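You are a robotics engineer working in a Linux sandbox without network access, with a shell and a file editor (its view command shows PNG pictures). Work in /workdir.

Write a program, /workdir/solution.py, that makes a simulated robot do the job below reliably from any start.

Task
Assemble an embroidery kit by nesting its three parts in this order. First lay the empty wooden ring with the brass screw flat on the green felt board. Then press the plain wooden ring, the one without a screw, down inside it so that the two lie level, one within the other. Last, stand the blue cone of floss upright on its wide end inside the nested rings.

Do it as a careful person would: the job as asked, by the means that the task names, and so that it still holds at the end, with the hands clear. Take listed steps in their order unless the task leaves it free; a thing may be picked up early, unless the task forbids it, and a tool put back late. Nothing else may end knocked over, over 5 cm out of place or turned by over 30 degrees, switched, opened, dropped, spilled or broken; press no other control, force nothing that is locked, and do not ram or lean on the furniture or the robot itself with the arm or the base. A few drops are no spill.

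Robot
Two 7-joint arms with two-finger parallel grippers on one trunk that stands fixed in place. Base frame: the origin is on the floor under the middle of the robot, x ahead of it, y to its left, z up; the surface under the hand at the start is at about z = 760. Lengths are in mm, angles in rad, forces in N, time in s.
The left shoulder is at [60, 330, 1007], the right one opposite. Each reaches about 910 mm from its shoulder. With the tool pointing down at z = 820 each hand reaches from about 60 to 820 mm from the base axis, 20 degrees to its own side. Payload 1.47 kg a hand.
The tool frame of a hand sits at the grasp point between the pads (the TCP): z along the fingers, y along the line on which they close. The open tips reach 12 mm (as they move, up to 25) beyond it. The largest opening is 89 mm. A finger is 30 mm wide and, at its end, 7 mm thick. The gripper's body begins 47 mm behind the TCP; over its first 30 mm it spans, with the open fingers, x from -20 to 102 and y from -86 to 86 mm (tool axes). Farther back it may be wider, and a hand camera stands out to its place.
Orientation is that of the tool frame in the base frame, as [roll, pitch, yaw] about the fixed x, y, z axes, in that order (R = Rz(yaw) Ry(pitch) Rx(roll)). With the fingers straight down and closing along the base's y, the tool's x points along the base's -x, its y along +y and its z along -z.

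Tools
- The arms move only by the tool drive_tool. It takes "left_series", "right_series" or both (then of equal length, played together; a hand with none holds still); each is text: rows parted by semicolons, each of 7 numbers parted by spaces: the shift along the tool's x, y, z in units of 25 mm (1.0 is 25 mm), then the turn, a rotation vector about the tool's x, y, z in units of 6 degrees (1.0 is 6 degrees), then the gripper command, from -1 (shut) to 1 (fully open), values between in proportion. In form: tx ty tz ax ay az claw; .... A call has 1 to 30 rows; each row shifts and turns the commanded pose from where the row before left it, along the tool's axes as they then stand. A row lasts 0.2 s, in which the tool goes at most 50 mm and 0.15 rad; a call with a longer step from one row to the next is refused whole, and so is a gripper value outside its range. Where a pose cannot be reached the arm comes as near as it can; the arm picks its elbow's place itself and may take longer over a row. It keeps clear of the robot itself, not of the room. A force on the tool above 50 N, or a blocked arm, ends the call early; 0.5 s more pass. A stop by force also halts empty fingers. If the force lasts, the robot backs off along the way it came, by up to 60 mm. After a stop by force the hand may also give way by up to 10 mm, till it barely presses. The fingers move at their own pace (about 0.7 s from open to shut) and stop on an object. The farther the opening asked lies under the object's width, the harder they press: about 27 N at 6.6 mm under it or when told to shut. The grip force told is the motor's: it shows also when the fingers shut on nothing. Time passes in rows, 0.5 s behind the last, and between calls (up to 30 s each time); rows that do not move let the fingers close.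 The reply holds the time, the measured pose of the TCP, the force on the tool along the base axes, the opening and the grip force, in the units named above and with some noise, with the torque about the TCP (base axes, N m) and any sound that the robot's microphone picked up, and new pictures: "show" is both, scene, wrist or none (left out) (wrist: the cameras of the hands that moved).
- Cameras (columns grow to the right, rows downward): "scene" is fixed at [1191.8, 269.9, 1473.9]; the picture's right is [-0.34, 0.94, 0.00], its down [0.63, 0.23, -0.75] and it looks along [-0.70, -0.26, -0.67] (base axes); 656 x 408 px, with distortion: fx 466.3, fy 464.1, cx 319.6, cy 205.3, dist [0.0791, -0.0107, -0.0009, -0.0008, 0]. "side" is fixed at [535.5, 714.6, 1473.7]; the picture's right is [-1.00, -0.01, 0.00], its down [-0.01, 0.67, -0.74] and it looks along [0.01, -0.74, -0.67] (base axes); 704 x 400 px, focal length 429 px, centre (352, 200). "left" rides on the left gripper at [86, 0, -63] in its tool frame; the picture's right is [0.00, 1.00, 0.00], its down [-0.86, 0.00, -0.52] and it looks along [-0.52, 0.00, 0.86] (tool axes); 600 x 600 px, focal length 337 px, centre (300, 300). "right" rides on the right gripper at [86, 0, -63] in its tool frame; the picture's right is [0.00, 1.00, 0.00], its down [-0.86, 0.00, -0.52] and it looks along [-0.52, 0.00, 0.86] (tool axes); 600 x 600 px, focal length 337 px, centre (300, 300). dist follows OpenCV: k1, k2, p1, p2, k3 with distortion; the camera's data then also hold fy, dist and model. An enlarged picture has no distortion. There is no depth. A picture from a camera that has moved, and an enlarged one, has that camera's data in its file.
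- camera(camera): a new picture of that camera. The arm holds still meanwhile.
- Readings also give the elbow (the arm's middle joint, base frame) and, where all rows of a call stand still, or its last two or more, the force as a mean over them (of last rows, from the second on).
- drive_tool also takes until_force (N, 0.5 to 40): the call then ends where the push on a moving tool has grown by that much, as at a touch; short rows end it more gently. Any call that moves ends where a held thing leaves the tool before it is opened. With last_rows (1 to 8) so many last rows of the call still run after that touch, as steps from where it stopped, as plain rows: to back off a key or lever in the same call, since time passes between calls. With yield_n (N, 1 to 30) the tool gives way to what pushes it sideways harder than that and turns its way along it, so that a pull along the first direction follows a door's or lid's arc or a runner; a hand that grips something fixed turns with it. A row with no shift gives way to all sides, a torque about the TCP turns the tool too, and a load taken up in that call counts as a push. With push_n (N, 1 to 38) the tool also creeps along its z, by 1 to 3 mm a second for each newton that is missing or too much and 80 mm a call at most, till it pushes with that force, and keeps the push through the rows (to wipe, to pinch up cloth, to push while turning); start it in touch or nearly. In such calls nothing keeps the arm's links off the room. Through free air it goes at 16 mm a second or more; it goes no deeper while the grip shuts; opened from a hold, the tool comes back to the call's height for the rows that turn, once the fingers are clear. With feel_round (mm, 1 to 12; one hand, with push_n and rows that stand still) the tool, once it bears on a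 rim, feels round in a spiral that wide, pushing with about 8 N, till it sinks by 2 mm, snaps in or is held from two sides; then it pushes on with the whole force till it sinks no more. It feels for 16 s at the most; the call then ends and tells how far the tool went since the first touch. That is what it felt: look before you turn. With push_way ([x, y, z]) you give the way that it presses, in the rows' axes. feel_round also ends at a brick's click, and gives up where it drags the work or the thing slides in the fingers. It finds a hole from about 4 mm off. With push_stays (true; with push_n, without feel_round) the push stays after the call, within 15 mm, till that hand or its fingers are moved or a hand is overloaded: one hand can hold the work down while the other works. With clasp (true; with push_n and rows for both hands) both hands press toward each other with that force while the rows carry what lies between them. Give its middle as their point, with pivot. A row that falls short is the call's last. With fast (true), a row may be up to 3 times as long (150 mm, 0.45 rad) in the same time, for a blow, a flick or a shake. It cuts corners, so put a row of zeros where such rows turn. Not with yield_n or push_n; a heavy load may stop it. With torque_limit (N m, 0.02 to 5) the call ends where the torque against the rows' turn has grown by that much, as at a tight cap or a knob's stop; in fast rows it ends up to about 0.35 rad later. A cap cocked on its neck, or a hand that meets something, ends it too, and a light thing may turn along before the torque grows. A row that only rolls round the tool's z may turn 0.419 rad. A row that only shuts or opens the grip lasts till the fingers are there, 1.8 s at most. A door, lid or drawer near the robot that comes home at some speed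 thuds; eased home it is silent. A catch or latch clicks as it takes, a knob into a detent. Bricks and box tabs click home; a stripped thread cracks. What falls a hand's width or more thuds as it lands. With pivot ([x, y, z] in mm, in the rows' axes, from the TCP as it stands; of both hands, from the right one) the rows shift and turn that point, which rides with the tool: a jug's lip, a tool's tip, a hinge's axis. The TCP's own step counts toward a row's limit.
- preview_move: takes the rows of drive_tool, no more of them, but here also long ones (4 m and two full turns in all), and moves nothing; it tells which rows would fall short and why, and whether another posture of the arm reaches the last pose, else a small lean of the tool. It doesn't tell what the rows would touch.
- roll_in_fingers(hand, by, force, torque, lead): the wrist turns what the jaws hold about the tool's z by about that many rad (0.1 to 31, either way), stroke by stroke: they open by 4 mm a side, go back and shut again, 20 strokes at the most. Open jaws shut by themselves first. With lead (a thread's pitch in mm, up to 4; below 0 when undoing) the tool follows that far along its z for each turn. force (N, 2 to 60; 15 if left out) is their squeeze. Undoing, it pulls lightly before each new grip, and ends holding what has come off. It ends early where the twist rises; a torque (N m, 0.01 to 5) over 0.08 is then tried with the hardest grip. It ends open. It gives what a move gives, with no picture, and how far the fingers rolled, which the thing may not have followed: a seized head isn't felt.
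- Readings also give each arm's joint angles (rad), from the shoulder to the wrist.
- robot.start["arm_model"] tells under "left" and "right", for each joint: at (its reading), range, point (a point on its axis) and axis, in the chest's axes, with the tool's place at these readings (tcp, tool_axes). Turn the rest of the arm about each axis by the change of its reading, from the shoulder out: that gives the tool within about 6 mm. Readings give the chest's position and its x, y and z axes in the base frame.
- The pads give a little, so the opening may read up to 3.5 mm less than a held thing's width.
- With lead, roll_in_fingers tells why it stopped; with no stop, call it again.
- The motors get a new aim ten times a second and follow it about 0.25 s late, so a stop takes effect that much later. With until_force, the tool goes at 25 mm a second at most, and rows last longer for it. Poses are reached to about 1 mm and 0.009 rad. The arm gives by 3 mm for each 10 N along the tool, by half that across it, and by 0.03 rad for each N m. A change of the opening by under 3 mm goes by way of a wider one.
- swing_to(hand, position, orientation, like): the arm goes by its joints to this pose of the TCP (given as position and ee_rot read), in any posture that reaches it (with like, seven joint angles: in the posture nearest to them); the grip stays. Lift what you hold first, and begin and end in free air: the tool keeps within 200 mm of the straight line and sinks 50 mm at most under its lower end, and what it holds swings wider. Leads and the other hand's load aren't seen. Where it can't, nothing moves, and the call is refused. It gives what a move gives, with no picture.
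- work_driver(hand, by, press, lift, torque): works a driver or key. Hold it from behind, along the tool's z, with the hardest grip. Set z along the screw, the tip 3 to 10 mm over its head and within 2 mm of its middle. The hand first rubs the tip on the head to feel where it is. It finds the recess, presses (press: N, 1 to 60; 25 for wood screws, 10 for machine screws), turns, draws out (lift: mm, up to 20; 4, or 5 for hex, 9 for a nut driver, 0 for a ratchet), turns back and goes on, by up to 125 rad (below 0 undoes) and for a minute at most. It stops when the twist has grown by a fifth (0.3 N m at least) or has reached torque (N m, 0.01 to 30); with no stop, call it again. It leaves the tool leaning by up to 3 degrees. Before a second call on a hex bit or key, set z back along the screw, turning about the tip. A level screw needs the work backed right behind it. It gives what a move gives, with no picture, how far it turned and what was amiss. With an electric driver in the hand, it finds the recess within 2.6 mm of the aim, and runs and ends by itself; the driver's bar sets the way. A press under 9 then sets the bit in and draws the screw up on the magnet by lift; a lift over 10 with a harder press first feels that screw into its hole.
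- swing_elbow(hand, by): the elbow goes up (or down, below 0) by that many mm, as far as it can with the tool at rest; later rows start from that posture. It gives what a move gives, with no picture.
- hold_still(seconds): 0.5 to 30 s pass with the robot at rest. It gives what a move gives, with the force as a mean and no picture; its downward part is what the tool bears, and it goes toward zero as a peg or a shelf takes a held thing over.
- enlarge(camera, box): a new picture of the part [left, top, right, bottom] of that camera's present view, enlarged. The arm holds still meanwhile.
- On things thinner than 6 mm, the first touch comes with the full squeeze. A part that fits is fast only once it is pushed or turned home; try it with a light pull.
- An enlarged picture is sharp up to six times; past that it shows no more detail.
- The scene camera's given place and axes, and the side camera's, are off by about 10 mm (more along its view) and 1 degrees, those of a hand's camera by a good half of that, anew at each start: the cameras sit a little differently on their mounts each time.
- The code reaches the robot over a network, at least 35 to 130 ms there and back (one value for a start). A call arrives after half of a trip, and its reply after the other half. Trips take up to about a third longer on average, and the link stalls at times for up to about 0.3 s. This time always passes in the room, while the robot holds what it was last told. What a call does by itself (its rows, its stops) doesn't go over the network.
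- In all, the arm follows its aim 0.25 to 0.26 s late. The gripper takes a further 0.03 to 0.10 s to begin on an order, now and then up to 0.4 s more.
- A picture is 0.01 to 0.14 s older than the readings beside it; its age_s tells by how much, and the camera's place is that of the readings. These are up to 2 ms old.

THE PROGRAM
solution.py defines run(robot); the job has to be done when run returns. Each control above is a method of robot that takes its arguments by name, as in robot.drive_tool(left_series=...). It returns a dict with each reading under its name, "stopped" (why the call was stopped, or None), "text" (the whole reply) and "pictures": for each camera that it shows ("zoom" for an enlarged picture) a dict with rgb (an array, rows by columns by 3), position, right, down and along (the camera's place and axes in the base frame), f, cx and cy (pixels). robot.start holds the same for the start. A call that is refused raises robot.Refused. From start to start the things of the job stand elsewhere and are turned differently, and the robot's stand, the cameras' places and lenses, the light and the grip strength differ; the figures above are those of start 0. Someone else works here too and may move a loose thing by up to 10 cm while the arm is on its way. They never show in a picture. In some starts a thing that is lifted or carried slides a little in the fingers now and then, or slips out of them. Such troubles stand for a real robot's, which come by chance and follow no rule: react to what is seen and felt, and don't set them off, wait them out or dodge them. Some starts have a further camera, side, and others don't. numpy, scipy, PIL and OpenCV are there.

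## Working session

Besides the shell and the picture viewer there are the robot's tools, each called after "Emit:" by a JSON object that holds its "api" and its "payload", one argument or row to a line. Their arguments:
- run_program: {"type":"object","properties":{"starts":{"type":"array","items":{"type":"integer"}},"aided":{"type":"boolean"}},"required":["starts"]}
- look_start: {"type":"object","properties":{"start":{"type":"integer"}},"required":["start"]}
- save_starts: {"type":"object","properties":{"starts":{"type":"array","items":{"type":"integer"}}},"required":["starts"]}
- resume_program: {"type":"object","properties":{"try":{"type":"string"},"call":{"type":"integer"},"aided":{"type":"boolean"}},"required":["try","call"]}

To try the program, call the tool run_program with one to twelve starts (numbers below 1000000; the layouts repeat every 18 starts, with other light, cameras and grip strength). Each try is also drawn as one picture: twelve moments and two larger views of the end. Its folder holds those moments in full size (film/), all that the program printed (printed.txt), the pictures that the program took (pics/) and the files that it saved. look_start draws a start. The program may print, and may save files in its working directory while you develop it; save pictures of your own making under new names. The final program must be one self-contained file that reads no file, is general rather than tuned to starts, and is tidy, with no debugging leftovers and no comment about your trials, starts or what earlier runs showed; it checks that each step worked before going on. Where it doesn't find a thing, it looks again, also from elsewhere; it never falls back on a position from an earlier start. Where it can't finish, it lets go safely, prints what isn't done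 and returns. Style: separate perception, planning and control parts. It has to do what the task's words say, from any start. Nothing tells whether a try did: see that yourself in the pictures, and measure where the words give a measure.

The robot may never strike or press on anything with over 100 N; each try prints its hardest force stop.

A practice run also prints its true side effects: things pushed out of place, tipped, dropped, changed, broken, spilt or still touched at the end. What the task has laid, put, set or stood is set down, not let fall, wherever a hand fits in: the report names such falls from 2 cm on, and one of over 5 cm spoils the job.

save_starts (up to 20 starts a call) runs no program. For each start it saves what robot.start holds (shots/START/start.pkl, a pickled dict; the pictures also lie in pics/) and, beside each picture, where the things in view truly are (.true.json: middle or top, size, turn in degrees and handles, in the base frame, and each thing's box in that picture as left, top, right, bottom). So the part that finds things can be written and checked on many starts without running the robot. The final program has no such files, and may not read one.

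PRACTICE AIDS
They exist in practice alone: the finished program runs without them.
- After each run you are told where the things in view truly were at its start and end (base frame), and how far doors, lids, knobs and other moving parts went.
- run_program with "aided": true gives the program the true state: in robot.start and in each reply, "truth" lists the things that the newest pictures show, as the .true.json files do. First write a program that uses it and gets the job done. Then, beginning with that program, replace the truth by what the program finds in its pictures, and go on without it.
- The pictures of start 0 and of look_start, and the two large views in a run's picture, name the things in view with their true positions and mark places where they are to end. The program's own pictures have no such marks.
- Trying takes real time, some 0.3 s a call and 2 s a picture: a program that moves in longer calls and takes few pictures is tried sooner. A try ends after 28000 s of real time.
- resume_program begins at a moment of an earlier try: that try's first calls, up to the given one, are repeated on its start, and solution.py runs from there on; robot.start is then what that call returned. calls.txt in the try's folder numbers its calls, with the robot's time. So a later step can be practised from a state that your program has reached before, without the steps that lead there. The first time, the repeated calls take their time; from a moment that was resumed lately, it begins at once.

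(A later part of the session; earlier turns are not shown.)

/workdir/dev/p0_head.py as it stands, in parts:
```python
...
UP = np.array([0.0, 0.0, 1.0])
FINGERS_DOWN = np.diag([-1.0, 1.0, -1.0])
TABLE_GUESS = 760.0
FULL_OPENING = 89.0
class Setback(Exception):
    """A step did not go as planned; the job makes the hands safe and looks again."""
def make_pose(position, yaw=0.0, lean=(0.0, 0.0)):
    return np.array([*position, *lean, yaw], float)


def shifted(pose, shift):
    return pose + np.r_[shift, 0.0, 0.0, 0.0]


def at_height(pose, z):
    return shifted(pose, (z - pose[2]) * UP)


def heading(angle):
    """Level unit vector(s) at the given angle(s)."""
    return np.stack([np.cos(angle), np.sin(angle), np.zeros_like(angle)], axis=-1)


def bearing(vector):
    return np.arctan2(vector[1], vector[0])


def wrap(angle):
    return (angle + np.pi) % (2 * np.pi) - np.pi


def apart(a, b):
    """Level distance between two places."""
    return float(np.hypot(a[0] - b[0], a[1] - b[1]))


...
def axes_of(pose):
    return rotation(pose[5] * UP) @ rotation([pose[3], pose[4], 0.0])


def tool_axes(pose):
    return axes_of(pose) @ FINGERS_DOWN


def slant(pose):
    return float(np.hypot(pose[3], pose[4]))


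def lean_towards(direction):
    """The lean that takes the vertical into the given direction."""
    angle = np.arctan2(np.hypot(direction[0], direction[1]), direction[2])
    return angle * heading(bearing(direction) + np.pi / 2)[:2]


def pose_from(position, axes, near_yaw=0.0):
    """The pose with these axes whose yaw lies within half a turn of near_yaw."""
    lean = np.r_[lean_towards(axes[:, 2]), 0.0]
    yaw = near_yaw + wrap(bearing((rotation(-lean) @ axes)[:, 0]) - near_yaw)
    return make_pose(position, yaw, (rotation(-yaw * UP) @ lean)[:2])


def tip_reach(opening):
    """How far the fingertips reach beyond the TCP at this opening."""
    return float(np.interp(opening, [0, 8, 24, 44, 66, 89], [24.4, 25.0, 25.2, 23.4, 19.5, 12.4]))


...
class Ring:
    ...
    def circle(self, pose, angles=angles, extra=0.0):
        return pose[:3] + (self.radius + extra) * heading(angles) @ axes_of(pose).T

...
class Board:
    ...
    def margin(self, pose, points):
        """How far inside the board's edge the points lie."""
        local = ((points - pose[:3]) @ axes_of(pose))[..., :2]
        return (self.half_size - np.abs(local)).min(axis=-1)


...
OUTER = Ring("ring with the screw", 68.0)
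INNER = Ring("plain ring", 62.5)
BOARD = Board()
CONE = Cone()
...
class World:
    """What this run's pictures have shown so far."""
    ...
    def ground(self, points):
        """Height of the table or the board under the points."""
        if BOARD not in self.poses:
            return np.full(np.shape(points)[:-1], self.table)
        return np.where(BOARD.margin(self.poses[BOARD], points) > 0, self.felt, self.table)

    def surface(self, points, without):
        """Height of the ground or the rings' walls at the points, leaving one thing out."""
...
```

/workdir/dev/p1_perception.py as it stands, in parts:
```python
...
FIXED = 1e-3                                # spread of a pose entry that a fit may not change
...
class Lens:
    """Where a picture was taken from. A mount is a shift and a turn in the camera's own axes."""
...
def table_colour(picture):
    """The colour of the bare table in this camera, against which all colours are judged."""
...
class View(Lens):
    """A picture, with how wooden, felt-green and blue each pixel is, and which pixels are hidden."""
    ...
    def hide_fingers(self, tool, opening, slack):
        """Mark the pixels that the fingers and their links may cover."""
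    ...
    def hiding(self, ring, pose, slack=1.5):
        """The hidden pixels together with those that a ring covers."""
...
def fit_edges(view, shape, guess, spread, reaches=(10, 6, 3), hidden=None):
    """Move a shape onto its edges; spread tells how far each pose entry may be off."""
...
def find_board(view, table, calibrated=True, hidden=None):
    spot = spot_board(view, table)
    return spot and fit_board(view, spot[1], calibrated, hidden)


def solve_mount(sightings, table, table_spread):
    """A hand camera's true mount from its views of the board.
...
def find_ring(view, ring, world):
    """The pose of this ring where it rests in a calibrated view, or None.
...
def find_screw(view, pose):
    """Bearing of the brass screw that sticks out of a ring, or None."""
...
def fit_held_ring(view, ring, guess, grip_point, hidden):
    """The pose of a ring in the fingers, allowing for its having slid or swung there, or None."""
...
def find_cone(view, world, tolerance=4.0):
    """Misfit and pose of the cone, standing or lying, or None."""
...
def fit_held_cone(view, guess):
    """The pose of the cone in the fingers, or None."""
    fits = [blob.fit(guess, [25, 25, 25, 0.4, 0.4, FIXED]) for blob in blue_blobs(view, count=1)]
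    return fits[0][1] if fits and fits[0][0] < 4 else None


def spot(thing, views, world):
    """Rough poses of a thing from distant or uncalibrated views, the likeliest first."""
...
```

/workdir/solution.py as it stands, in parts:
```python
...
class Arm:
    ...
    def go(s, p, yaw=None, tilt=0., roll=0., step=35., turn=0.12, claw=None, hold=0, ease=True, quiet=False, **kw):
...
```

```bash
cd /workdir; cat > dev/p2_planning.py <<'E'
# ======================================================================================
# Planning
# ======================================================================================

SAFE_HEIGHT = 140.0                         # of the TCP over the table: clear of all that stands there
CARRY_HEIGHT = 36.0                         # of a carried thing's underside over the table
RING_OPENING = 24.0
GRIP_DEPTH = {OUTER: 7.5, INNER: 4.5}       # the plain ring's lower half must be free to enter
CONE_GRIP_HEIGHT = 64.0

# Balls (x, y, z, radius in tool axes) that enclose a hand with nearly shut fingers.
HAND_BALLS = np.array([(0, 0, 5, 28), (0, 0, -25, 35), (0, 45, -55, 30), (0, -45, -55, 30),
                       (0, 0, -95, 55), (50, 0, -75, 28), (86, 0, -68, 26), (-40, 0, -120, 35)], float)


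class Arm:
    """What one arm can reach, and where its camera looks."""

    def __init__(self, start, side):
        model, chest = start["arm_model"][side], np.array(start["chest axes"])
        joints = np.array(start["chest position"]) + np.array(model["point"]) @ chest
        tool = measured_pose(start, side)
        self.side = side
        self.shoulder = joints[1]
        self.length = np.linalg.norm(joints[3] - joints[1]) + np.linalg.norm(joints[5] - joints[3])
        wrist = (joints[5] - tool[:3]) @ tool_axes(tool)
        self.wrist_back, self.wrist_aside = -wrist[2], np.hypot(wrist[0], wrist[1])
        # The last joint limits the tool's yaw, counted from the way the arm points.
        spin = np.sign(np.array(model["axis"][6]) @ chest @ UP)
        self.yaw_window = np.sort(tool[5] - bearing(tool[:3] - self.shoulder)
                                  + spin * (np.array(model["range"][6]) - model["at"][6]))
        camera = Lens(start["pictures"][side])
        self.eye = (camera.eye - tool[:3]) @ axes_of(tool)
        self.sight = (camera.axes[2] - 0.16 * camera.axes[1]) @ axes_of(tool)   # just over the fingers

    def yaws(self, place, margin=0.4):
        low, high = bearing(place[:3] - self.shoulder) + self.yaw_window
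        return np.linspace(low + margin, high - margin, 28)

    def strain(self, tool):
        """0 for an easy pose, growing as the arm stretches or folds, infinite beyond its reach."""
        along = tool_axes(tool)[:, 2]
        span = tool[:3] - self.wrist_back * along - self.shoulder
        reach = np.hypot(np.linalg.norm(np.cross(span, along)) - self.wrist_aside, span @ along)
        slack = self.length - reach
        return np.inf if slack < 8 else max(0.0, 80 - slack, 270 - reach) / 35

    def parking(self, table, yaw):
        place = np.array([self.shoulder[0] + 250, 1.7 * self.shoulder[1], table + 260])
        return make_pose(place, np.clip(yaw, *self.yaws(place, margin=0.7)[[0, -1]]))


def measured_pose(reply, side, near_yaw=0.0):
    axes = Rotation.from_euler("xyz", reply[f"{side}_ee_rot"]).as_matrix()
    return pose_from(reply[f"{side}_position"], axes @ FINGERS_DOWN, near_yaw)


@dataclass
class Grip:
    """Where a held thing's origin and axis lie relative to the tool."""
    offset: np.ndarray
    axis: np.ndarray

    @classmethod
    def between(cls, tool, pose):
        return cls((pose[:3] - tool[:3]) @ axes_of(tool), axes_of(pose)[:, 2] @ axes_of(tool))

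    def thing(self, tool):
        """The thing's pose when the tool is there."""
        axes = axes_of(tool)
        return make_pose(tool[:3] + axes @ self.offset, 0.0, lean_towards(axes @ self.axis))

    def tool(self, place, yaw):
        """The tool pose with this yaw that holds the thing upright at the place."""
        tool = make_pose(place[:3], yaw, -lean_towards(self.axis))
        return shifted(tool, -axes_of(tool) @ self.offset)


@dataclass
class Transfer:
    """Tool poses for moving a thing: where it is gripped, the way through the air, where it lands."""
    pick: np.ndarray
    route: list
    place: np.ndarray

    def path(self, table):
        return [above(self.pick, table), self.pick, *self.route, self.place, above(self.place, table)]


def above(tool, table):
    return at_height(tool, max(tool[2], table + SAFE_HEIGHT))


def underside(thing):
    """Height of a flat or standing thing's origin over what it rests on."""
    return 0.0 if thing is CONE else thing.half_height


def viewpoints(arm, target, distance, yaw, tilt, table):
    """Tool poses that aim the hand's camera at the target, nearest to the wished yaw first."""
    outward = bearing(target[:3] - arm.shoulder)
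    options = []
    for option, lean_out in itertools.product(arm.yaws(target, margin=0.5), (0.0, 0.2, 0.4, 0.6)):
        lean = lean_out * heading(outward - option - np.pi / 2)[:2] + [0.0, -tilt]
        tool = make_pose(target[:3], option, lean)
        sight = axes_of(tool) @ arm.sight
        tool = shifted(tool, -axes_of(tool) @ arm.eye - distance * sight)
        tool = shifted(tool, sight * max(table + SAFE_HEIGHT - tool[2], 0) / sight[2])
        if sight[2] < -0.7:
            options.append((abs(option - yaw) + 3 * lean_out + arm.strain(tool), tool))
    return [tool for cost, tool in sorted(options, key=lambda item: item[0]) if cost < np.inf]


def fingertips(tool, openings):
    """Points of the fingers' ends at each of the openings."""
    local = [(x, sign * (opening / 2 + y), tip_reach(opening)) for opening in openings
             for sign in (1, -1) for y in (0, 3.5, 7) for x in (-15, -7, 0, 7, 15)]
    return tool[:3] + np.array(local) @ tool_axes(tool).T


def raised_clear(tool, openings, world, thing):
    """The tool pose, raised as far as needed to keep the fingertips off what lies there."""
    tips = fingertips(tool, openings)
    return shifted(tool, UP * max(0.0, (world.surface(tips, without=thing) + 1.2 - tips[:, 2]).max()))


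def ring_pinch(ring, pose, yaw, side, world):
    """The tool pose that pinches the ring's wall on that side, and how deep it gets hold."""
    point = ring.circle(pose, yaw + side * np.pi / 2)
    tips = point[2] + ring.half_height - GRIP_DEPTH[ring]
    wished = at_height(make_pose(point, yaw), tips + tip_reach(6))
    tool = raised_clear(wished, (6, 15, RING_OPENING), world, ring)
    return tool, GRIP_DEPTH[ring] - (tool[2] - wished[2])


def ring_picks(arm, ring, world):
    """Costs and poses of the ways to pinch a ring, away from the screw and rather on the near side."""
    pose = world.poses[ring]
    for yaw, side in itertools.product(arm.yaws(pose), (1, -1)):
        tool, depth = ring_pinch(ring, pose, yaw, side, world)
        angle = bearing(tool[:3] - pose[:3])
        cost = np.cos(angle) + 0.5 * (GRIP_DEPTH[ring] - depth)
        if ring is OUTER and world.screw is not None:
            from_screw = abs(wrap(angle - world.screw))
            cost += np.inf if from_screw < 0.65 else 0.4 * (from_screw > np.pi - 0.3)
        if depth > 3.2:
            yield cost, tool


def cone_picks(arm, world):
    """Costs and poses of the ways to grip the cone across its axis."""
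    pose = world.poses[CONE]
    if slant(pose) < 0.7:
        tilts = (0.0, 0.3, 0.45, 0.6, 0.72, -0.5, -0.8, -1.0)
        for yaw, tilt in itertools.product(arm.yaws(pose, margin=0.25), tilts):
            yield 2 * abs(tilt - 0.3), make_pose(CONE.along(pose, CONE_GRIP_HEIGHT), yaw, (0.0, -tilt))
        return
    low, high = arm.yaws(pose, margin=0.1)[[0, -1]]
    yaws = bearing(axes_of(pose)[:, 2]) + np.pi * np.arange(-4, 5)
    for yaw, tilt in itertools.product(yaws[(low < yaws) & (yaws < high)], (0.0, 0.35, -0.95, -1.05)):
        tool = make_pose(CONE.along(pose, 52.0), yaw, (0.0, -tilt))
        yield abs(tilt), raised_clear(tool, (36, 60, FULL_OPENING), world, CONE)


def routes(start, end):
    """Ways through the air: straight, bent to either side, or over the top of the cone."""
    middle = (start + end) / 2
    aside = np.cross(UP, heading(bearing(end[:3] - start[:3])))
    yield [start, end]
    for bend in (60, -60, 120, -120):
        yield [start, shifted(middle, bend * aside), end]
    yield [shifted(start, 85 * UP), shifted(end, 85 * UP)]


def cone_clearance(path, grip, ring, world):
    """The least gap between the cone and the hand or its ring along the path."""
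    if CONE not in world.poses or ring is CONE:
        return np.inf
    heights = np.linspace(10, CONE.height - 10, 6)
    cone, cone_radii = CONE.along(world.poses[CONE], heights), np.interp(heights, [0, 96], [25, 16])
    gap = np.inf
    for start, end in zip(path, path[1:]):
        for tool in np.linspace(start, end, 3 + int(np.linalg.norm(end[:3] - start[:3]) / 25)):
            balls = tool[:3] + HAND_BALLS[:, :3] @ tool_axes(tool).T
            distances = np.linalg.norm(balls[:, None] - cone, axis=-1) - HAND_BALLS[:, 3:] - cone_radii
            gap = min(gap, distances.min())
            if grip is not None:
                rim = ring.circle(grip.thing(tool), ring.angles[::4])
                gap = min(gap, (np.linalg.norm(rim[:, None] - cone, axis=-1) - 4 - cone_radii).min())
    return gap


def transfers(arm, thing, target, yaw_now, world):
    """Ways for this arm to bring a thing upright to the target point, the best first."""
    pose = world.poses[thing]
    place_at = target[:3] + underside(thing) * UP
    carry_at = np.r_[target[:2], world.table + CARRY_HEIGHT + underside(thing)]
    options = []
    for cost, pick in cone_picks(arm, world) if thing is CONE else ring_picks(arm, thing, world):
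        cost += 0.15 * abs(pick[5] - yaw_now) + arm.strain(pick)
        grip = Grip.between(pick, pose)
        if cost == np.inf or not -0.75 < -lean_towards(grip.axis)[1] < 1.35:
            continue
        for yaw in arm.yaws(target):
            over = grip.tool(carry_at, yaw)
            extra = 0.4 * abs(yaw - pick[5]) + arm.strain(over)
            if thing is INNER and world.screw is not None:
                extra += 1.0 * (abs(wrap(bearing(over[:3] - target[:3]) - world.screw)) < 0.5)
            if extra < np.inf:
                options.append((cost + extra, pick, grip, over))
    options.sort(key=lambda option: option[0])
    for wanted, detours in ((30.0, 1), (8.0, 5), (4.0, 6)):
        for _, pick, grip, over in options:
            place = grip.tool(place_at, over[5])
            if min(cone_clearance([tool, above(tool, world.table)], None, thing, world)
                   for tool in (pick, place)) < wanted:
                continue
            lifted = shifted(pick, UP * max(CARRY_HEIGHT + world.table - world.ground(pose[:3]), 20))
            for route in itertools.islice(routes(lifted, over), detours):
                if cone_clearance(route, grip, thing, world) > wanted:
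                    yield Transfer(pick, route, place)
                    break


def choose_arm(arms, thing, place, target):
    """The side of the arm that reaches the place, and if it can the target, with most ease."""
    extra = 150.0 if thing is CONE else 55.0

    def cost(arm):
        limit = arm.length + arm.wrist_aside + extra
        there, onward = apart(place, arm.shoulder), apart(target, arm.shoulder)
        return there > limit, max(there, onward)

    return min(arms, key=cost).side


E
cat > dev/p3_control.py <<'E'
# ======================================================================================
# Control
# ======================================================================================

FREE_STEP, CARRY_STEP, CLOSE_STEP, FEEL_STEP = 38.0, 22.0, 12.0, 2.0    # per row
TURN_STEP = 0.12
TOUCH_FORCE = 4.0


def series(poses, claw):
    """The rows that lead the tool through the poses."""
    rows = []
    for start, end in zip(poses, poses[1:]):
        axes = tool_axes(start)
        turn = Rotation.from_matrix(axes.T @ tool_axes(end)).as_rotvec(degrees=True)
        rows.append(" ".join(f"{v:.5f}" for v in (*((end - start)[:3] @ axes / 25), *(turn / 6), claw)))
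    return ";".join(rows)


def steps_needed(start, end, step, turn):
    change = end - start
    return max(1, int(np.ceil(max(np.linalg.norm(change[:3]) / step, np.linalg.norm(change[3:]) / turn))))


class Hand:
    """One arm with its gripper and camera. A move that does not arrive raises a Setback."""

    def __init__(self, robot, side):
        self.robot, self.side = robot, side
        self.arm = Arm(robot.start, side)
        self.white = table_colour(robot.start["pictures"][side])
        self.mount = None
        self.pose = self.aim = measured_pose(robot.start, side)
        self.opening = robot.start[f"{side}_finger_gap"]
        self.claw = 1.0
        self.load = None                    # the thing in the fingers
        self.grip = None
        self.parked = False

    def _drive(self, poses, **options):
        reply = self.robot.drive_tool(**{f"{self.side}_series": series(poses, self.claw)}, **options)
        miss = measured_pose(reply, self.side, poses[-1][5]) - poses[-1]
        arrived = np.linalg.norm(miss[:3]) < 6 and np.linalg.norm(miss[3:]) < 0.04
        self.pose = measured_pose(reply, self.side, poses[-1][5] if arrived else poses[len(poses) // 2][5])
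        # Rows count from the commanded pose, which the reading shows only roughly.
        self.aim = poses[-1] + 0.5 * miss if arrived and not reply["stopped"] else self.pose
        self.opening = reply[f"{self.side}_finger_gap"]
        self.parked = False
        if self.load is not None and self.opening < 2.0:
            raise Setback(f"the {self.load.name} has left the fingers")
        return reply["stopped"], arrived

    def reaches(self, path):
        """Whether the arm can follow the path from where it is."""
        poses = [self.aim]
        for goal in path:
            poses += list(np.linspace(poses[-1], goal, steps_needed(poses[-1], goal, 250, 0.8) + 1)[1:])
        try:
            reply = self.robot.preview_move(**{f"{self.side}_series": series(poses, self.claw)})
        except self.robot.Refused:
            return False
        return "fall short" not in reply["text"]

    def move(self, goal, step=FREE_STEP):
        """Go straight to a pose, easing in and out."""
        turn = TURN_STEP if self.load is None else 0.6 * TURN_STEP
        for legs in range(-(-steps_needed(self.aim, goal, step, turn) // 25), 0, -1):
            end = self.aim + (goal - self.aim) / legs
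            count = steps_needed(self.aim, end, step, turn)
            pace = np.r_[0.35, 0.7, np.ones(count - 1), 0.6, 0.25] if count > 1 else np.array([0.7, 0.3])
            shares = np.r_[0.0, np.cumsum(pace) / pace.sum(), 1.0]
            stopped, arrived = self._drive(self.aim + np.outer(shares, end - self.aim))
            if stopped or not arrived:
                raise Setback(f"the {self.side} hand did not arrive: {stopped or 'out of reach'}")

    def lower(self, depth, force=TOUCH_FORCE):
        """Feel straight down by at most this much. True if the tool touched something."""
        goal = shifted(self.aim, -depth * UP)
        poses = np.linspace(self.aim, goal, min(steps_needed(self.aim, goal, FEEL_STEP, 1), 30) + 1)
        stopped, arrived = self._drive(poses, until_force=force)
        if not (stopped or arrived):
            raise Setback(f"the {self.side} hand cannot reach that low")
        return bool(stopped)

    def nudge(self, shift):
        self.move(shifted(self.aim, shift), CLOSE_STEP)

    def open_to(self, opening):
        self.load = self.grip = None
        self.claw = 2 * opening / FULL_OPENING - 1
        self._drive([self.aim, self.aim])

    def rise(self, table):
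        if self.aim[2] < table + SAFE_HEIGHT - 5:
            self.move(above(self.aim, table), CARRY_STEP)

    def view(self, picture=None):
        """A new picture from this hand's camera, or the given one, ready for measuring."""
        picture = picture or self.robot.camera(camera=self.side)["pictures"][self.side]
        view = View(picture, self.white, np.zeros(6) if self.mount is None else self.mount)
        view.hide_fingers(self.pose, self.opening, slack=12.0 if self.mount is None else 2.5)
        return view

    def look_at(self, target, table, distance=250.0, yaw=None, tilt=0.0):
        """Aim the camera at a place on the table and take a picture."""
        self.rise(table)
        self.claw = 1.0
        options = viewpoints(self.arm, np.r_[target[:2], table], distance,
                             self.aim[5] if yaw is None else yaw, tilt, table)
        tool = next((tool for tool in options[:40:2] if self.reaches([tool])), None)
        if tool is None:
            raise Setback(f"the {self.side} hand finds no place to look from")
        self.move(tool)
        if self.opening < FULL_OPENING - 3:
            self.open_to(FULL_OPENING)
        return self.view()

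    def park(self, table):
        if not self.parked:
            self.rise(table)
            self.move(self.arm.parking(table, self.aim[5]))
            self.parked = True


E
cat > dev/p4_job.py <<'E'
# ======================================================================================
# The job
# ======================================================================================

ATTEMPTS = 14
PRESS_FORCE = 10.0
SWEEP = [(x, y) for x in (480.0, 700.0) for y in (0.0, 300.0, 580.0, -300.0, -580.0)]


class Job:
    def __init__(self, robot):
        self.robot = robot
        self.hands = {side: Hand(robot, side) for side in ("left", "right")}
        self.world = World()
        self.pressed = False
        self.rests = {}                     # where each thing last rested on the bare table
        pictures = robot.start["pictures"]
        self.whites = {name: table_colour(picture) for name, picture in pictures.items()
                       if name not in self.hands}
        views = [hand.view(pictures[side]) for side, hand in self.hands.items()]
        views += [View(pictures[name], white) for name, white in self.whites.items()]
        self.leads = {thing: spot(thing, views, self.world)[:2] for thing in (BOARD, OUTER, INNER, CONE)}

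    # ---- Looking ---------------------------------------------------------------------

    def nearest_hand(self, place):
        return min(self.hands.values(), key=lambda hand: apart(hand.arm.shoulder, place))

    def make_room(self, hand):
        for other in self.hands.values():
            if other is not hand:
                other.park(self.world.table)
        return hand

    def places_to_look(self, thing):
        """Where the thing may be: where it was last seen, then wherever new pictures suggest."""
        if thing in self.world.poses:
            yield self.world.poses[thing]
        while self.leads[thing]:
            yield self.leads[thing].pop(0)
        for hand in self.hands.values():
            hand.park(self.world.table)
        views = [View(self.robot.camera(camera=name)["pictures"][name], white)
                 for name, white in self.whites.items()]
        yield from spot(thing, views, self.world)[:3]
        for place in SWEEP:
            hand = self.make_room(self.nearest_hand(place))
            view = hand.look_at(np.array(place), self.world.table, distance=340)
            yield from spot(thing, [view], self.world)[:2]

    def calibrate(self, hand):
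        """Find how the hand's camera really sits, and the table's height, from views of the board."""
        world = self.world
        for place in self.places_to_look(BOARD):
            self.make_room(hand)
            yaws = hand.arm.yaws(place, margin=0.6)
            first = np.clip(hand.aim[5], yaws[0], yaws[-1])
            way = 1 if first < yaws.mean() else -1
            plan = [(0.0, 330, 0.1), (2.2, 250, -0.3), (1.1, 240, 0.15)]
            sightings = []
            for turn, distance, tilt in plan * 2:
                view = hand.look_at(place, world.table, distance, first + way * turn, tilt)
                fit = find_board(view, world.table, calibrated=False)
                if fit is None:
                    break
                place, sightings = fit.pose, sightings[-2:] + [(view, fit)]
                if len(sightings) == len(plan):
                    mount, board, misfit = solve_mount(sightings, TABLE_GUESS, 30.0)
                    if misfit < 0.7:
                        hand.mount, world.poses[BOARD], world.table = mount, board, board[2]
                        return
        raise Setback("the felt board is not to be seen")

    def survey(self, view, place):
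        """Bring all that lies near the place up to date from a view of it."""
        world = self.world
        for thing in (BOARD, OUTER, INNER, CONE):
            if thing is BOARD:
                found = find_board(view, world.table)
                pose = found and found.pose
            elif thing is CONE:
                found = find_cone(view, world)
                pose = found and found[1]
            else:
                pose = find_ring(view, thing, world)
            if pose is not None and apart(pose, place) < 230:
                world.poses[thing] = pose
                if thing is OUTER:
                    world.screw = find_screw(view, pose)
            elif thing in world.poses and apart(world.poses[thing], place) < 60:
                del world.poses[thing]

    def locate(self, thing, target=None, hand=None):
        """Take a close look at the thing. Returns the hand that looked, fit to bring it to the target."""
        world, arms = self.world, [each.arm for each in self.hands.values()]
        for place in self.places_to_look(thing):
            for _ in range(3):
                looker = hand or self.hands[choose_arm(arms, thing, place, place if target is None else target)]
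                if looker.mount is None:
                    self.calibrate(looker)
                self.survey(self.make_room(looker).look_at(place, world.table), place)
                if thing not in world.poses:
                    break
                if apart(world.poses[thing], place) < 45:
                    self.leads[thing] = []
                    return looker
                place = world.poses[thing]
        raise Setback(f"the {thing.name} is not to be seen")

    # ---- What has been achieved ------------------------------------------------------

    def outer_is_laid(self):
        poses = self.world.poses
        return (OUTER in poses and BOARD in poses and slant(poses[OUTER]) < 0.04
                and BOARD.margin(poses[BOARD], OUTER.circle(poses[OUTER], extra=OUTER.half_wall)).min() > 1)

    def inner_is_in(self):
        poses = self.world.poses
        return (OUTER in poses and INNER in poses and apart(poses[INNER], poses[OUTER]) < 3.5
                and poses[INNER][2] - poses[OUTER][2] < 3.5 and slant(poses[INNER]) < 0.05)

    def cone_is_stood(self):
        poses = self.world.poses
        return (INNER in poses and CONE in poses and slant(poses[CONE]) < 0.15
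                and apart(poses[CONE], poses[INNER]) < INNER.radius - INNER.half_wall - CONE.radius - 6)

    def still_to_do(self):
        steps = [("lay the ring with the screw on the board", self.outer_is_laid(), self.lay_outer),
                 ("put the plain ring inside it", self.inner_is_in(), self.nest_inner),
                 ("press the plain ring level", self.inner_is_in() and self.pressed, self.press_inner),
                 ("stand the cone inside the rings", self.cone_is_stood(), self.stand_cone)]
        return [(name, action) for name, done, action in steps if not done]

    # ---- Handling --------------------------------------------------------------------

    def plan(self, hand, thing, target):
        options = transfers(hand.arm, thing, target, hand.aim[5], self.world)
        return next((option for option in itertools.islice(options, 0, 150, 3)
                     if hand.reaches(option.path(self.world.table))), None)

    def check_grip(self, hand, view):
        """Measure how the load sits in the fingers."""
        guess = hand.grip.thing(hand.pose)
        if hand.load is CONE:
            pose = fit_held_cone(view, guess)
        else:
            other = self.world.poses.get(OUTER)
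            hidden = view.hidden if other is None else view.hiding(OUTER, other)
            pinch = hand.pose[:3] + tool_axes(hand.pose)[:, 2] * (tip_reach(hand.opening) - 2)
            pose = fit_held_ring(view, hand.load, guess, pinch, hidden)
        if pose is None:
            raise Setback(f"the {hand.load.name} is not where the fingers should hold it")
        hand.grip = Grip.between(hand.pose, pose)
        return pose

    def pick_ring(self, hand, ring, pick):
        world = self.world
        side = np.sign(wrap(bearing(pick[:3] - world.poses[ring][:3]) - pick[5]))
        hand.claw = 2 * RING_OPENING / FULL_OPENING - 1
        hand.move(above(pick, world.table))
        hand.move(shifted(pick, 32 * UP), CARRY_STEP)
        fit = fit_edges(hand.view(), ring, world.poses[ring], [4, 4, 2, 0.01, 0.01, FIXED])
        if fit.matched < 50 or fit.share < 0.4 or apart(fit.pose, world.poses[ring]) > 6:
            raise Setback(f"the {ring.name} is no longer where it was")
        pose = resting(ring, fit.pose, world)
        pick = ring_pinch(ring, pose, pick[5], side, world)[0]
        hand.move(shifted(pick, 14 * UP), CLOSE_STEP)
        if hand.lower(hand.aim[2] - pick[2]) and hand.pose[2] > pick[2] + 1.5:
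            raise Setback(f"the fingers met something on their way to the {ring.name}")
        hand.open_to(0.0)
        if not 3.0 < hand.opening < (20.0 if ring is OUTER else 9.0):
            raise Setback(f"the fingers did not shut on the wall of the {ring.name}")
        return pose

    def pick_cone(self, hand, pick):
        world = self.world
        hand.move(above(pick, world.table))
        found = find_cone(hand.view(), world)
        if found is None or apart(found[1], world.poses[CONE]) > 12:
            raise Setback("the blue cone is no longer where it was")
        pick = shifted(pick, (found[1] - world.poses[CONE])[:3] * [1, 1, 0])
        hand.move(pick + [0, 0, hand.aim[2] - pick[2], 0, 0, 0], CLOSE_STEP)
        if hand.lower(hand.aim[2] - pick[2]) and hand.pose[2] > pick[2] + 6:
            raise Setback("the fingers met something on their way to the blue cone")
        hand.open_to(0.0)
        if not 26.0 < hand.opening < 54.0:
            raise Setback("the fingers did not shut on the blue cone")
        return found[1]

    def carry(self, hand, thing, transfer):
        """Pick the thing up and bring it over the place where it is to land."""
        world = self.world
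        if thing is CONE:
            pose = self.pick_cone(hand, transfer.pick)
        else:
            pose = self.pick_ring(hand, thing, transfer.pick)
        hand.load, hand.grip = thing, Grip.between(hand.pose, pose)
        self.rests[thing] = (world.poses.pop(thing), hand.aim[5])
        hand.move(at_height(hand.aim, transfer.route[0][2]), CLOSE_STEP)
        self.check_grip(hand, hand.view())
        for tool in transfer.route[1:]:
            hand.move(tool, CARRY_STEP)

    def set_down(self, hand, place, yaw):
        """Lower the load, upright, until it rests at the place, and let go."""
        world, thing = self.world, hand.load
        tool = hand.grip.tool(np.r_[place[:2], world.ground(place[:3]) + underside(thing)], yaw)
        hand.move(at_height(tool, max(hand.aim[2], tool[2] + 22)), CARRY_STEP)
        hand.move(shifted(tool, 16 * UP), CLOSE_STEP)
        if not hand.lower(24):
            hand.lower(12)
        self.let_go(hand, FULL_OPENING if thing is CONE else hand.opening + 12)

    def let_go(self, hand, opening):
        self.world.poses[hand.load] = hand.grip.thing(hand.pose)
        hand.open_to(opening)
        hand.rise(self.world.table)

    def fetch(self, thing, goal):
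        """Bring the thing over the goal's middle. Returns the hand that holds it."""
        world = self.world
        hand = self.locate(thing, world.poses[goal])
        if goal not in world.poses:
            raise Setback(f"the {goal.name} is no longer where it was")
        transfer = self.plan(hand, thing, np.r_[world.poses[goal][:2], world.felt])
        if transfer is None:
            raise Setback(f"the {thing.name} cannot be brought to the {goal.name}")
        self.carry(hand, thing, transfer)
        return hand

    # ---- The steps -------------------------------------------------------------------

    def lay_outer(self):
        world = self.world
        if CONE not in world.poses:
            self.locate(CONE, world.poses[BOARD])
        hand = self.fetch(OUTER, BOARD)
        view = hand.view()
        held = self.check_grip(hand, view)
        board = find_board(view, world.table, hidden=view.hiding(OUTER, held))
        if board is None:
            raise Setback("the felt board is no longer where it was")
        world.poses[BOARD] = board.pose
        self.set_down(hand, board.pose, hand.aim[5])
        self.locate(OUTER, hand=hand)

    def nest_inner(self):
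        world = self.world
        self.pressed = False
        hand = self.fetch(INNER, OUTER)
        for _ in range(4):
            if self.try_insertion(hand):
                hand.nudge(0.6 * UP)
                self.let_go(hand, hand.opening + 6)
                self.locate(INNER, hand=hand)
                return
        raise Setback("the plain ring does not go in")

    def try_insertion(self, hand):
        """Line the held ring up with the other in one picture and lower it. True once it is in."""
        world, yaw = self.world, hand.aim[5]
        rim = world.felt + 2 * OUTER.half_height
        hand.move(at_height(hand.aim, max(hand.aim[2], rim + 35)), CLOSE_STEP)
        hand.move(hand.grip.tool(np.r_[world.poses[OUTER][:2], rim + 30], yaw), CLOSE_STEP)
        view = hand.view()
        held = self.check_grip(hand, view)
        expected = world.poses[OUTER]
        fit = fit_edges(view, OUTER, at_height(make_pose(expected[:3]), rim - OUTER.half_height),
                        [4, 4, 2, 0.004, 0.004, FIXED], (14, 8, 4, 3), view.hiding(INNER, held))
        if fit.matched < 50 or fit.share < 0.6:
            raise Setback("the ring with the screw is no longer where it was")
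        world.poses[OUTER] = outer = fit.pose
        if apart(outer, held) > 6 or slant(held) > 0.04:
            return False
        mouth = outer[:3] + (OUTER.half_height + INNER.half_height) * UP
        hand.move(hand.grip.tool(mouth + 3 * UP, yaw), CLOSE_STEP)
        for _ in range(3):
            miss = (mouth - hand.grip.thing(hand.pose)[:3]) * [1, 1, 0]
            if np.linalg.norm(miss) < 0.45:
                break
            hand.nudge(0.8 * miss)
        hand.lower(13)
        expected = hand.grip.thing(hand.pose)
        fit = fit_edges(hand.view(), INNER, expected, [1, 1, 2, 0.05, 0.05, FIXED], (8, 4, 3))
        highest = INNER.circle(fit.pose)[:, 2].max()
        return fit.matched > 50 and highest < mouth[2] - 1.5 and apart(fit.pose, outer) < 3.5

    def press_inner(self):
        """Press the plain ring down at three places round its rim, feeling that it ends level."""
        world = self.world
        hand = self.locate(INNER)
        if not self.inner_is_in():
            return
        pose, yaw = world.poses[INNER], hand.aim[5]
        level = world.felt + 2 * OUTER.half_height + tip_reach(0.0)
        hand.open_to(0.0)
        heights = []
        for point in INNER.circle(pose, np.array([-2.0, 0.0, 2.0]), extra=1.0):
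            tool = at_height(make_pose(point, yaw), level + 16)
            hand.move(tool, CARRY_STEP)
            hand.lower(20, PRESS_FORCE)
            heights.append(hand.pose[2] - level)
            hand.move(tool, CLOSE_STEP)
        self.pressed = max(np.abs(heights)) < 2.5 and np.ptp(heights) < 1.5
        self.locate(INNER, hand=hand)

    def stand_cone(self):
        world = self.world
        hand = self.fetch(CONE, INNER)
        self.check_grip(hand, hand.view())
        self.set_down(hand, world.poses[INNER], hand.aim[5])
        self.locate(CONE, hand=hand)

    def make_safe(self):
        """Put back whatever is held, and raise the hands."""
        for hand in self.hands.values():
            if hand.load is not None and hand.opening > 2.0:
                self.set_down(hand, *self.rests[hand.load])
            elif hand.load is not None:
                self.leads[hand.load] = [hand.grip.thing(hand.pose)]
                hand.open_to(RING_OPENING)
            elif hand.claw == -1.0 and hand.opening > 2.0:
                hand.open_to(min(hand.opening + 14, FULL_OPENING))
            hand.rise(self.world.table)

    def assemble(self):
        for _ in range(ATTEMPTS):
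            try:
                self.make_safe()
                if BOARD not in self.world.poses:
                    self.locate(BOARD, (self.leads[OUTER] or [None])[0])
                steps = self.still_to_do()
                if not steps:
                    break
                steps[0][1]()
            except (Setback, self.robot.Refused) as setback:
                print(f"Setback: {setback}")
        self.make_safe()
        for hand in self.hands.values():
            hand.park(self.world.table)


def resting(ring, pose, world):
    """A ring's pose, set flat on the ground if that is how it lies."""
    flat = at_height(make_pose(pose[:3]), world.ground(ring.circle(pose)).max() + ring.half_height)
    return flat if slant(pose) < 0.03 and abs(pose[2] - flat[2]) < 2.5 else pose


def run(robot):
    job = Job(robot)
    job.assemble()
    left = [name for name, _ in job.still_to_do()]
    print("Not done: " + "; ".join(left) if left else "The kit is assembled.")
E
cat > dev/shim.py <<'E'


# ---- development shim (not part of the final program) ----
import pickle as _pickle, time as _time, traceback as _tb
np.set_printoptions(precision=2, suppress=True, linewidth=200)
_run = run
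_LOG, _TEXT = [], []
def note(*a):
    _TEXT.append('[%d] ' % len(_LOG) + ' '.join(str(x) for x in a))
class _Rec:
    def __init__(s, robot): s.r = robot; s.start = robot.start; s.Refused = robot.Refused; s.truth = None
    def __getattr__(s, name):
        def call(**kw):
            try: r = getattr(s.r, name)(**kw)
            except s.Refused as e:
                _LOG.append((name, kw, ('refused', str(e)))); note('REFUSED', name, e); raise
            _LOG.append((name, kw, r))
            if r.get('truth'): s.truth = r['truth']
            if name == 'preview_move' and 'fall short' in r['text']: note('  preview', r['text'][:170])
            if r.get('stopped') and 'as much as was asked' not in r['stopped']: note('STOPPED', r['stopped'][:200])
            return r
        return call
def _wrap(owner, name, show):
    f = owner[name] if isinstance(owner, dict) else getattr(owner, name)
    def g(*a, **k):
        r = f(*a, **k); t = show(a, r)
        if t: note(name, *t)
        return r
    if isinstance(owner, dict): owner[name] = g
    else: setattr(owner, name, g)
_NAMES = {'felt bead board': 'B', 'outer ring': 'O', 'inner hoop ring': 'I', 'floss cone': 'C'}
def _truth(job):
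    return {_NAMES[t['name']]: [int(v) for v in t.get('top', t.get('centre'))] + ([t['tilt']] if t.get('tilt') else []) for t in (job.robot.truth or []) if t['name'] in _NAMES and not (t['name'] == 'floss cone' and t['centre'][1] < -380)}
def _p(p): return '(%.1f %.1f %.1f s%.3f)' % (*p[:3], slant(p))
_wrap(globals(), 'solve_mount', lambda a, r: (r[0][:3], np.degrees(r[0][3:]), 'board', r[1], 'misfit %.2f' % r[2], [s[1].matched for s in a[0]]))
_wrap(Job, 'survey', lambda a, r: ([t.name[:5] + _p(p) for t, p in a[0].world.poses.items()], 'screw', a[0].world.screw and round(np.degrees(a[0].world.screw)), _truth(a[0])))
_wrap(Job, 'plan', lambda a, r: (a[1].side, a[2].name, r and (r.pick, len(r.route), r.place)))
_wrap(Job, 'check_grip', lambda a, r: (_p(r), 'off', a[1].grip.offset, 'axis', a[1].grip.axis, 'gap', a[1].opening))
_wrap(Job, 'try_insertion', lambda a, r: (r, 'outer', _p(a[0].world.poses[OUTER]), 'held', _p(a[1].grip.thing(a[1].pose)), _truth(a[0])))
_wrap(Hand, 'lower', lambda a, r: (a[0].side, r, a[0].pose[:3], 'tips %.1f' % (a[0].pose[2] - tip_reach(a[0].opening))))
_wrap(Hand, 'open_to', lambda a, r: a[1] == 0 and (a[0].side, a[0].opening))
_print = print
def print(*a): note(*a); _print(*a)
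def run(robot):
    t0 = _time.process_time()
    try: _run(_Rec(robot))
    except Exception: print('CRASH', _tb.format_exc()[-1500:])
    note('cpu %.0f' % (_time.process_time() - t0))
    if not hasattr(robot, 'replay'):
        _pickle.dump((robot.start, _LOG), open('log.pkl', 'wb'))
        open('notes.txt', 'w').write('\n'.join(_TEXT) + '\n')
E
cat > dev/build.sh <<'E'
#!/bin/bash
cd /workdir/dev
cat p0_head.py p1_perception.py p2_planning.py p3_control.py p4_job.py > final.py
cat p0_head.py p1_perception.py > perc.py
cat final.py "$@" > ../solution.py
python3 -m py_compile ../solution.py
E
chmod +x dev/build.sh; dev/build.sh shim.py
```

```text
(no output)
```

Emit:
{"api": "run_program", "payload": {
  "starts": [0],
  "aided": true
}}

```text
start 0: the program ran to its end; ended at 332 s after 207 calls; force stops 0; side effects: none; picture: runs/006_start0/film.png
truly, at the start (base frame, mm): outer hoop ring middle [548.0, 253.0, 765.0], turned -90.0 degrees; felt bead board middle [566.0, 9.0, 764.0], turned 16.0 degrees; inner hoop ring middle [503.0, -310.0, 765.0], turned -10.0 degrees; outer ring top [543.0, 288.0, 760.0], turned -90.0 degrees; floss cone middle [775.0, 360.0, 808.0], turned 7.0 degrees; outer ring half middle [543.0, 331.0, 765.0], turned to 0.0 degrees (shut 0.0, open 3.0); outer ring screw middle [618.0, 281.0, 765.0], turned to 0.0 degrees (shut 0.0, open 2880.0); practice hoop middle [790.0, -248.0, 765.0], turned -70.0 degrees
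truly, at the end (base frame, mm): outer hoop ring middle [549.0, -22.0, 773.0], turned -128.0 degrees; felt bead board middle [566.0, 9.0, 764.0], turned 16.0 degrees; inner hoop ring middle [503.0, -310.0, 765.0], turned -10.0 degrees; outer ring top [566.0, 8.0, 768.0], turned -128.0 degrees; floss cone middle [775.0, 360.0, 808.0], turned 7.0 degrees
truly, parts that move: outer ring half turns from 0 (shut) to 3 (open) degrees: 0 at the start, 0 to 0 on the way, 0 at the end; outer ring screw turns from 0 (shut) to 2880 (open) degrees: 0 at the start, 0 to 0 on the way, 0 at the end; practice hoop screw turns from -360 (shut) to 0 (open) degrees: 0 at the start, 0 to 0 on the way, 0 at the end; hoop thumb screw turns from -360 (shut) to 360 (open) degrees: -0 at the start, -0 to -0 on the way, -0 at the end; winder chuck turns from 0 (shut) to 360 (open) degrees: 0 at the start, 0 to 0 on the way, 0 at the end; winder crank turns from 0 (shut) to 360 (open) degrees: 0 at the start, 0 to 0 on the way, 0 at the end
Setback: the ring with the screw is no longer where it was
Setback: the fingers met something on their way to the ring with the screw
Setback: the fingers met something on their way to the ring with the screw
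Setback: the fingers met something on their way to the ring with the screw
Setback: the fingers met something on their way to the ring with the screw
Setback: the fingers met something on their way to the ring with the screw
Setback: the fingers met something on their way to the ring with the screw
Setback: the fingers met something on their way to the ring with the screw
Setback: the fingers met something on their way to the ring with the screw
Setback: the fingers met something on their way to the ring with the screw
Setback: the fingers met something on their way to the ring with the screw
Setback: the fingers met something on their way to the ring with the screw
Setback: the fingers met something on their way to the ring with the screw
Not done: put the plain ring inside it; press the plain ring level; stand the cone inside the rings
```

```bash
cd /workdir; ls; ls dev runs; cat runs/006_start0/notes.txt | head -150
```

```text
__pycache__
dev
pics
runs
shots
solution.py
start0
dev:
base.py
build.sh
colstat.py
e1.py
e2.py
final.py
fit0.py
p0_head.py
p1_perception.py
p2_planning.py
p3_control.py
p4_job.py
perc.py
shim.py
t_spot.py

runs:
002_start0
003_start1
005_start1
006_start0cat: runs/006_start0/notes.txt: No such file or directory
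```

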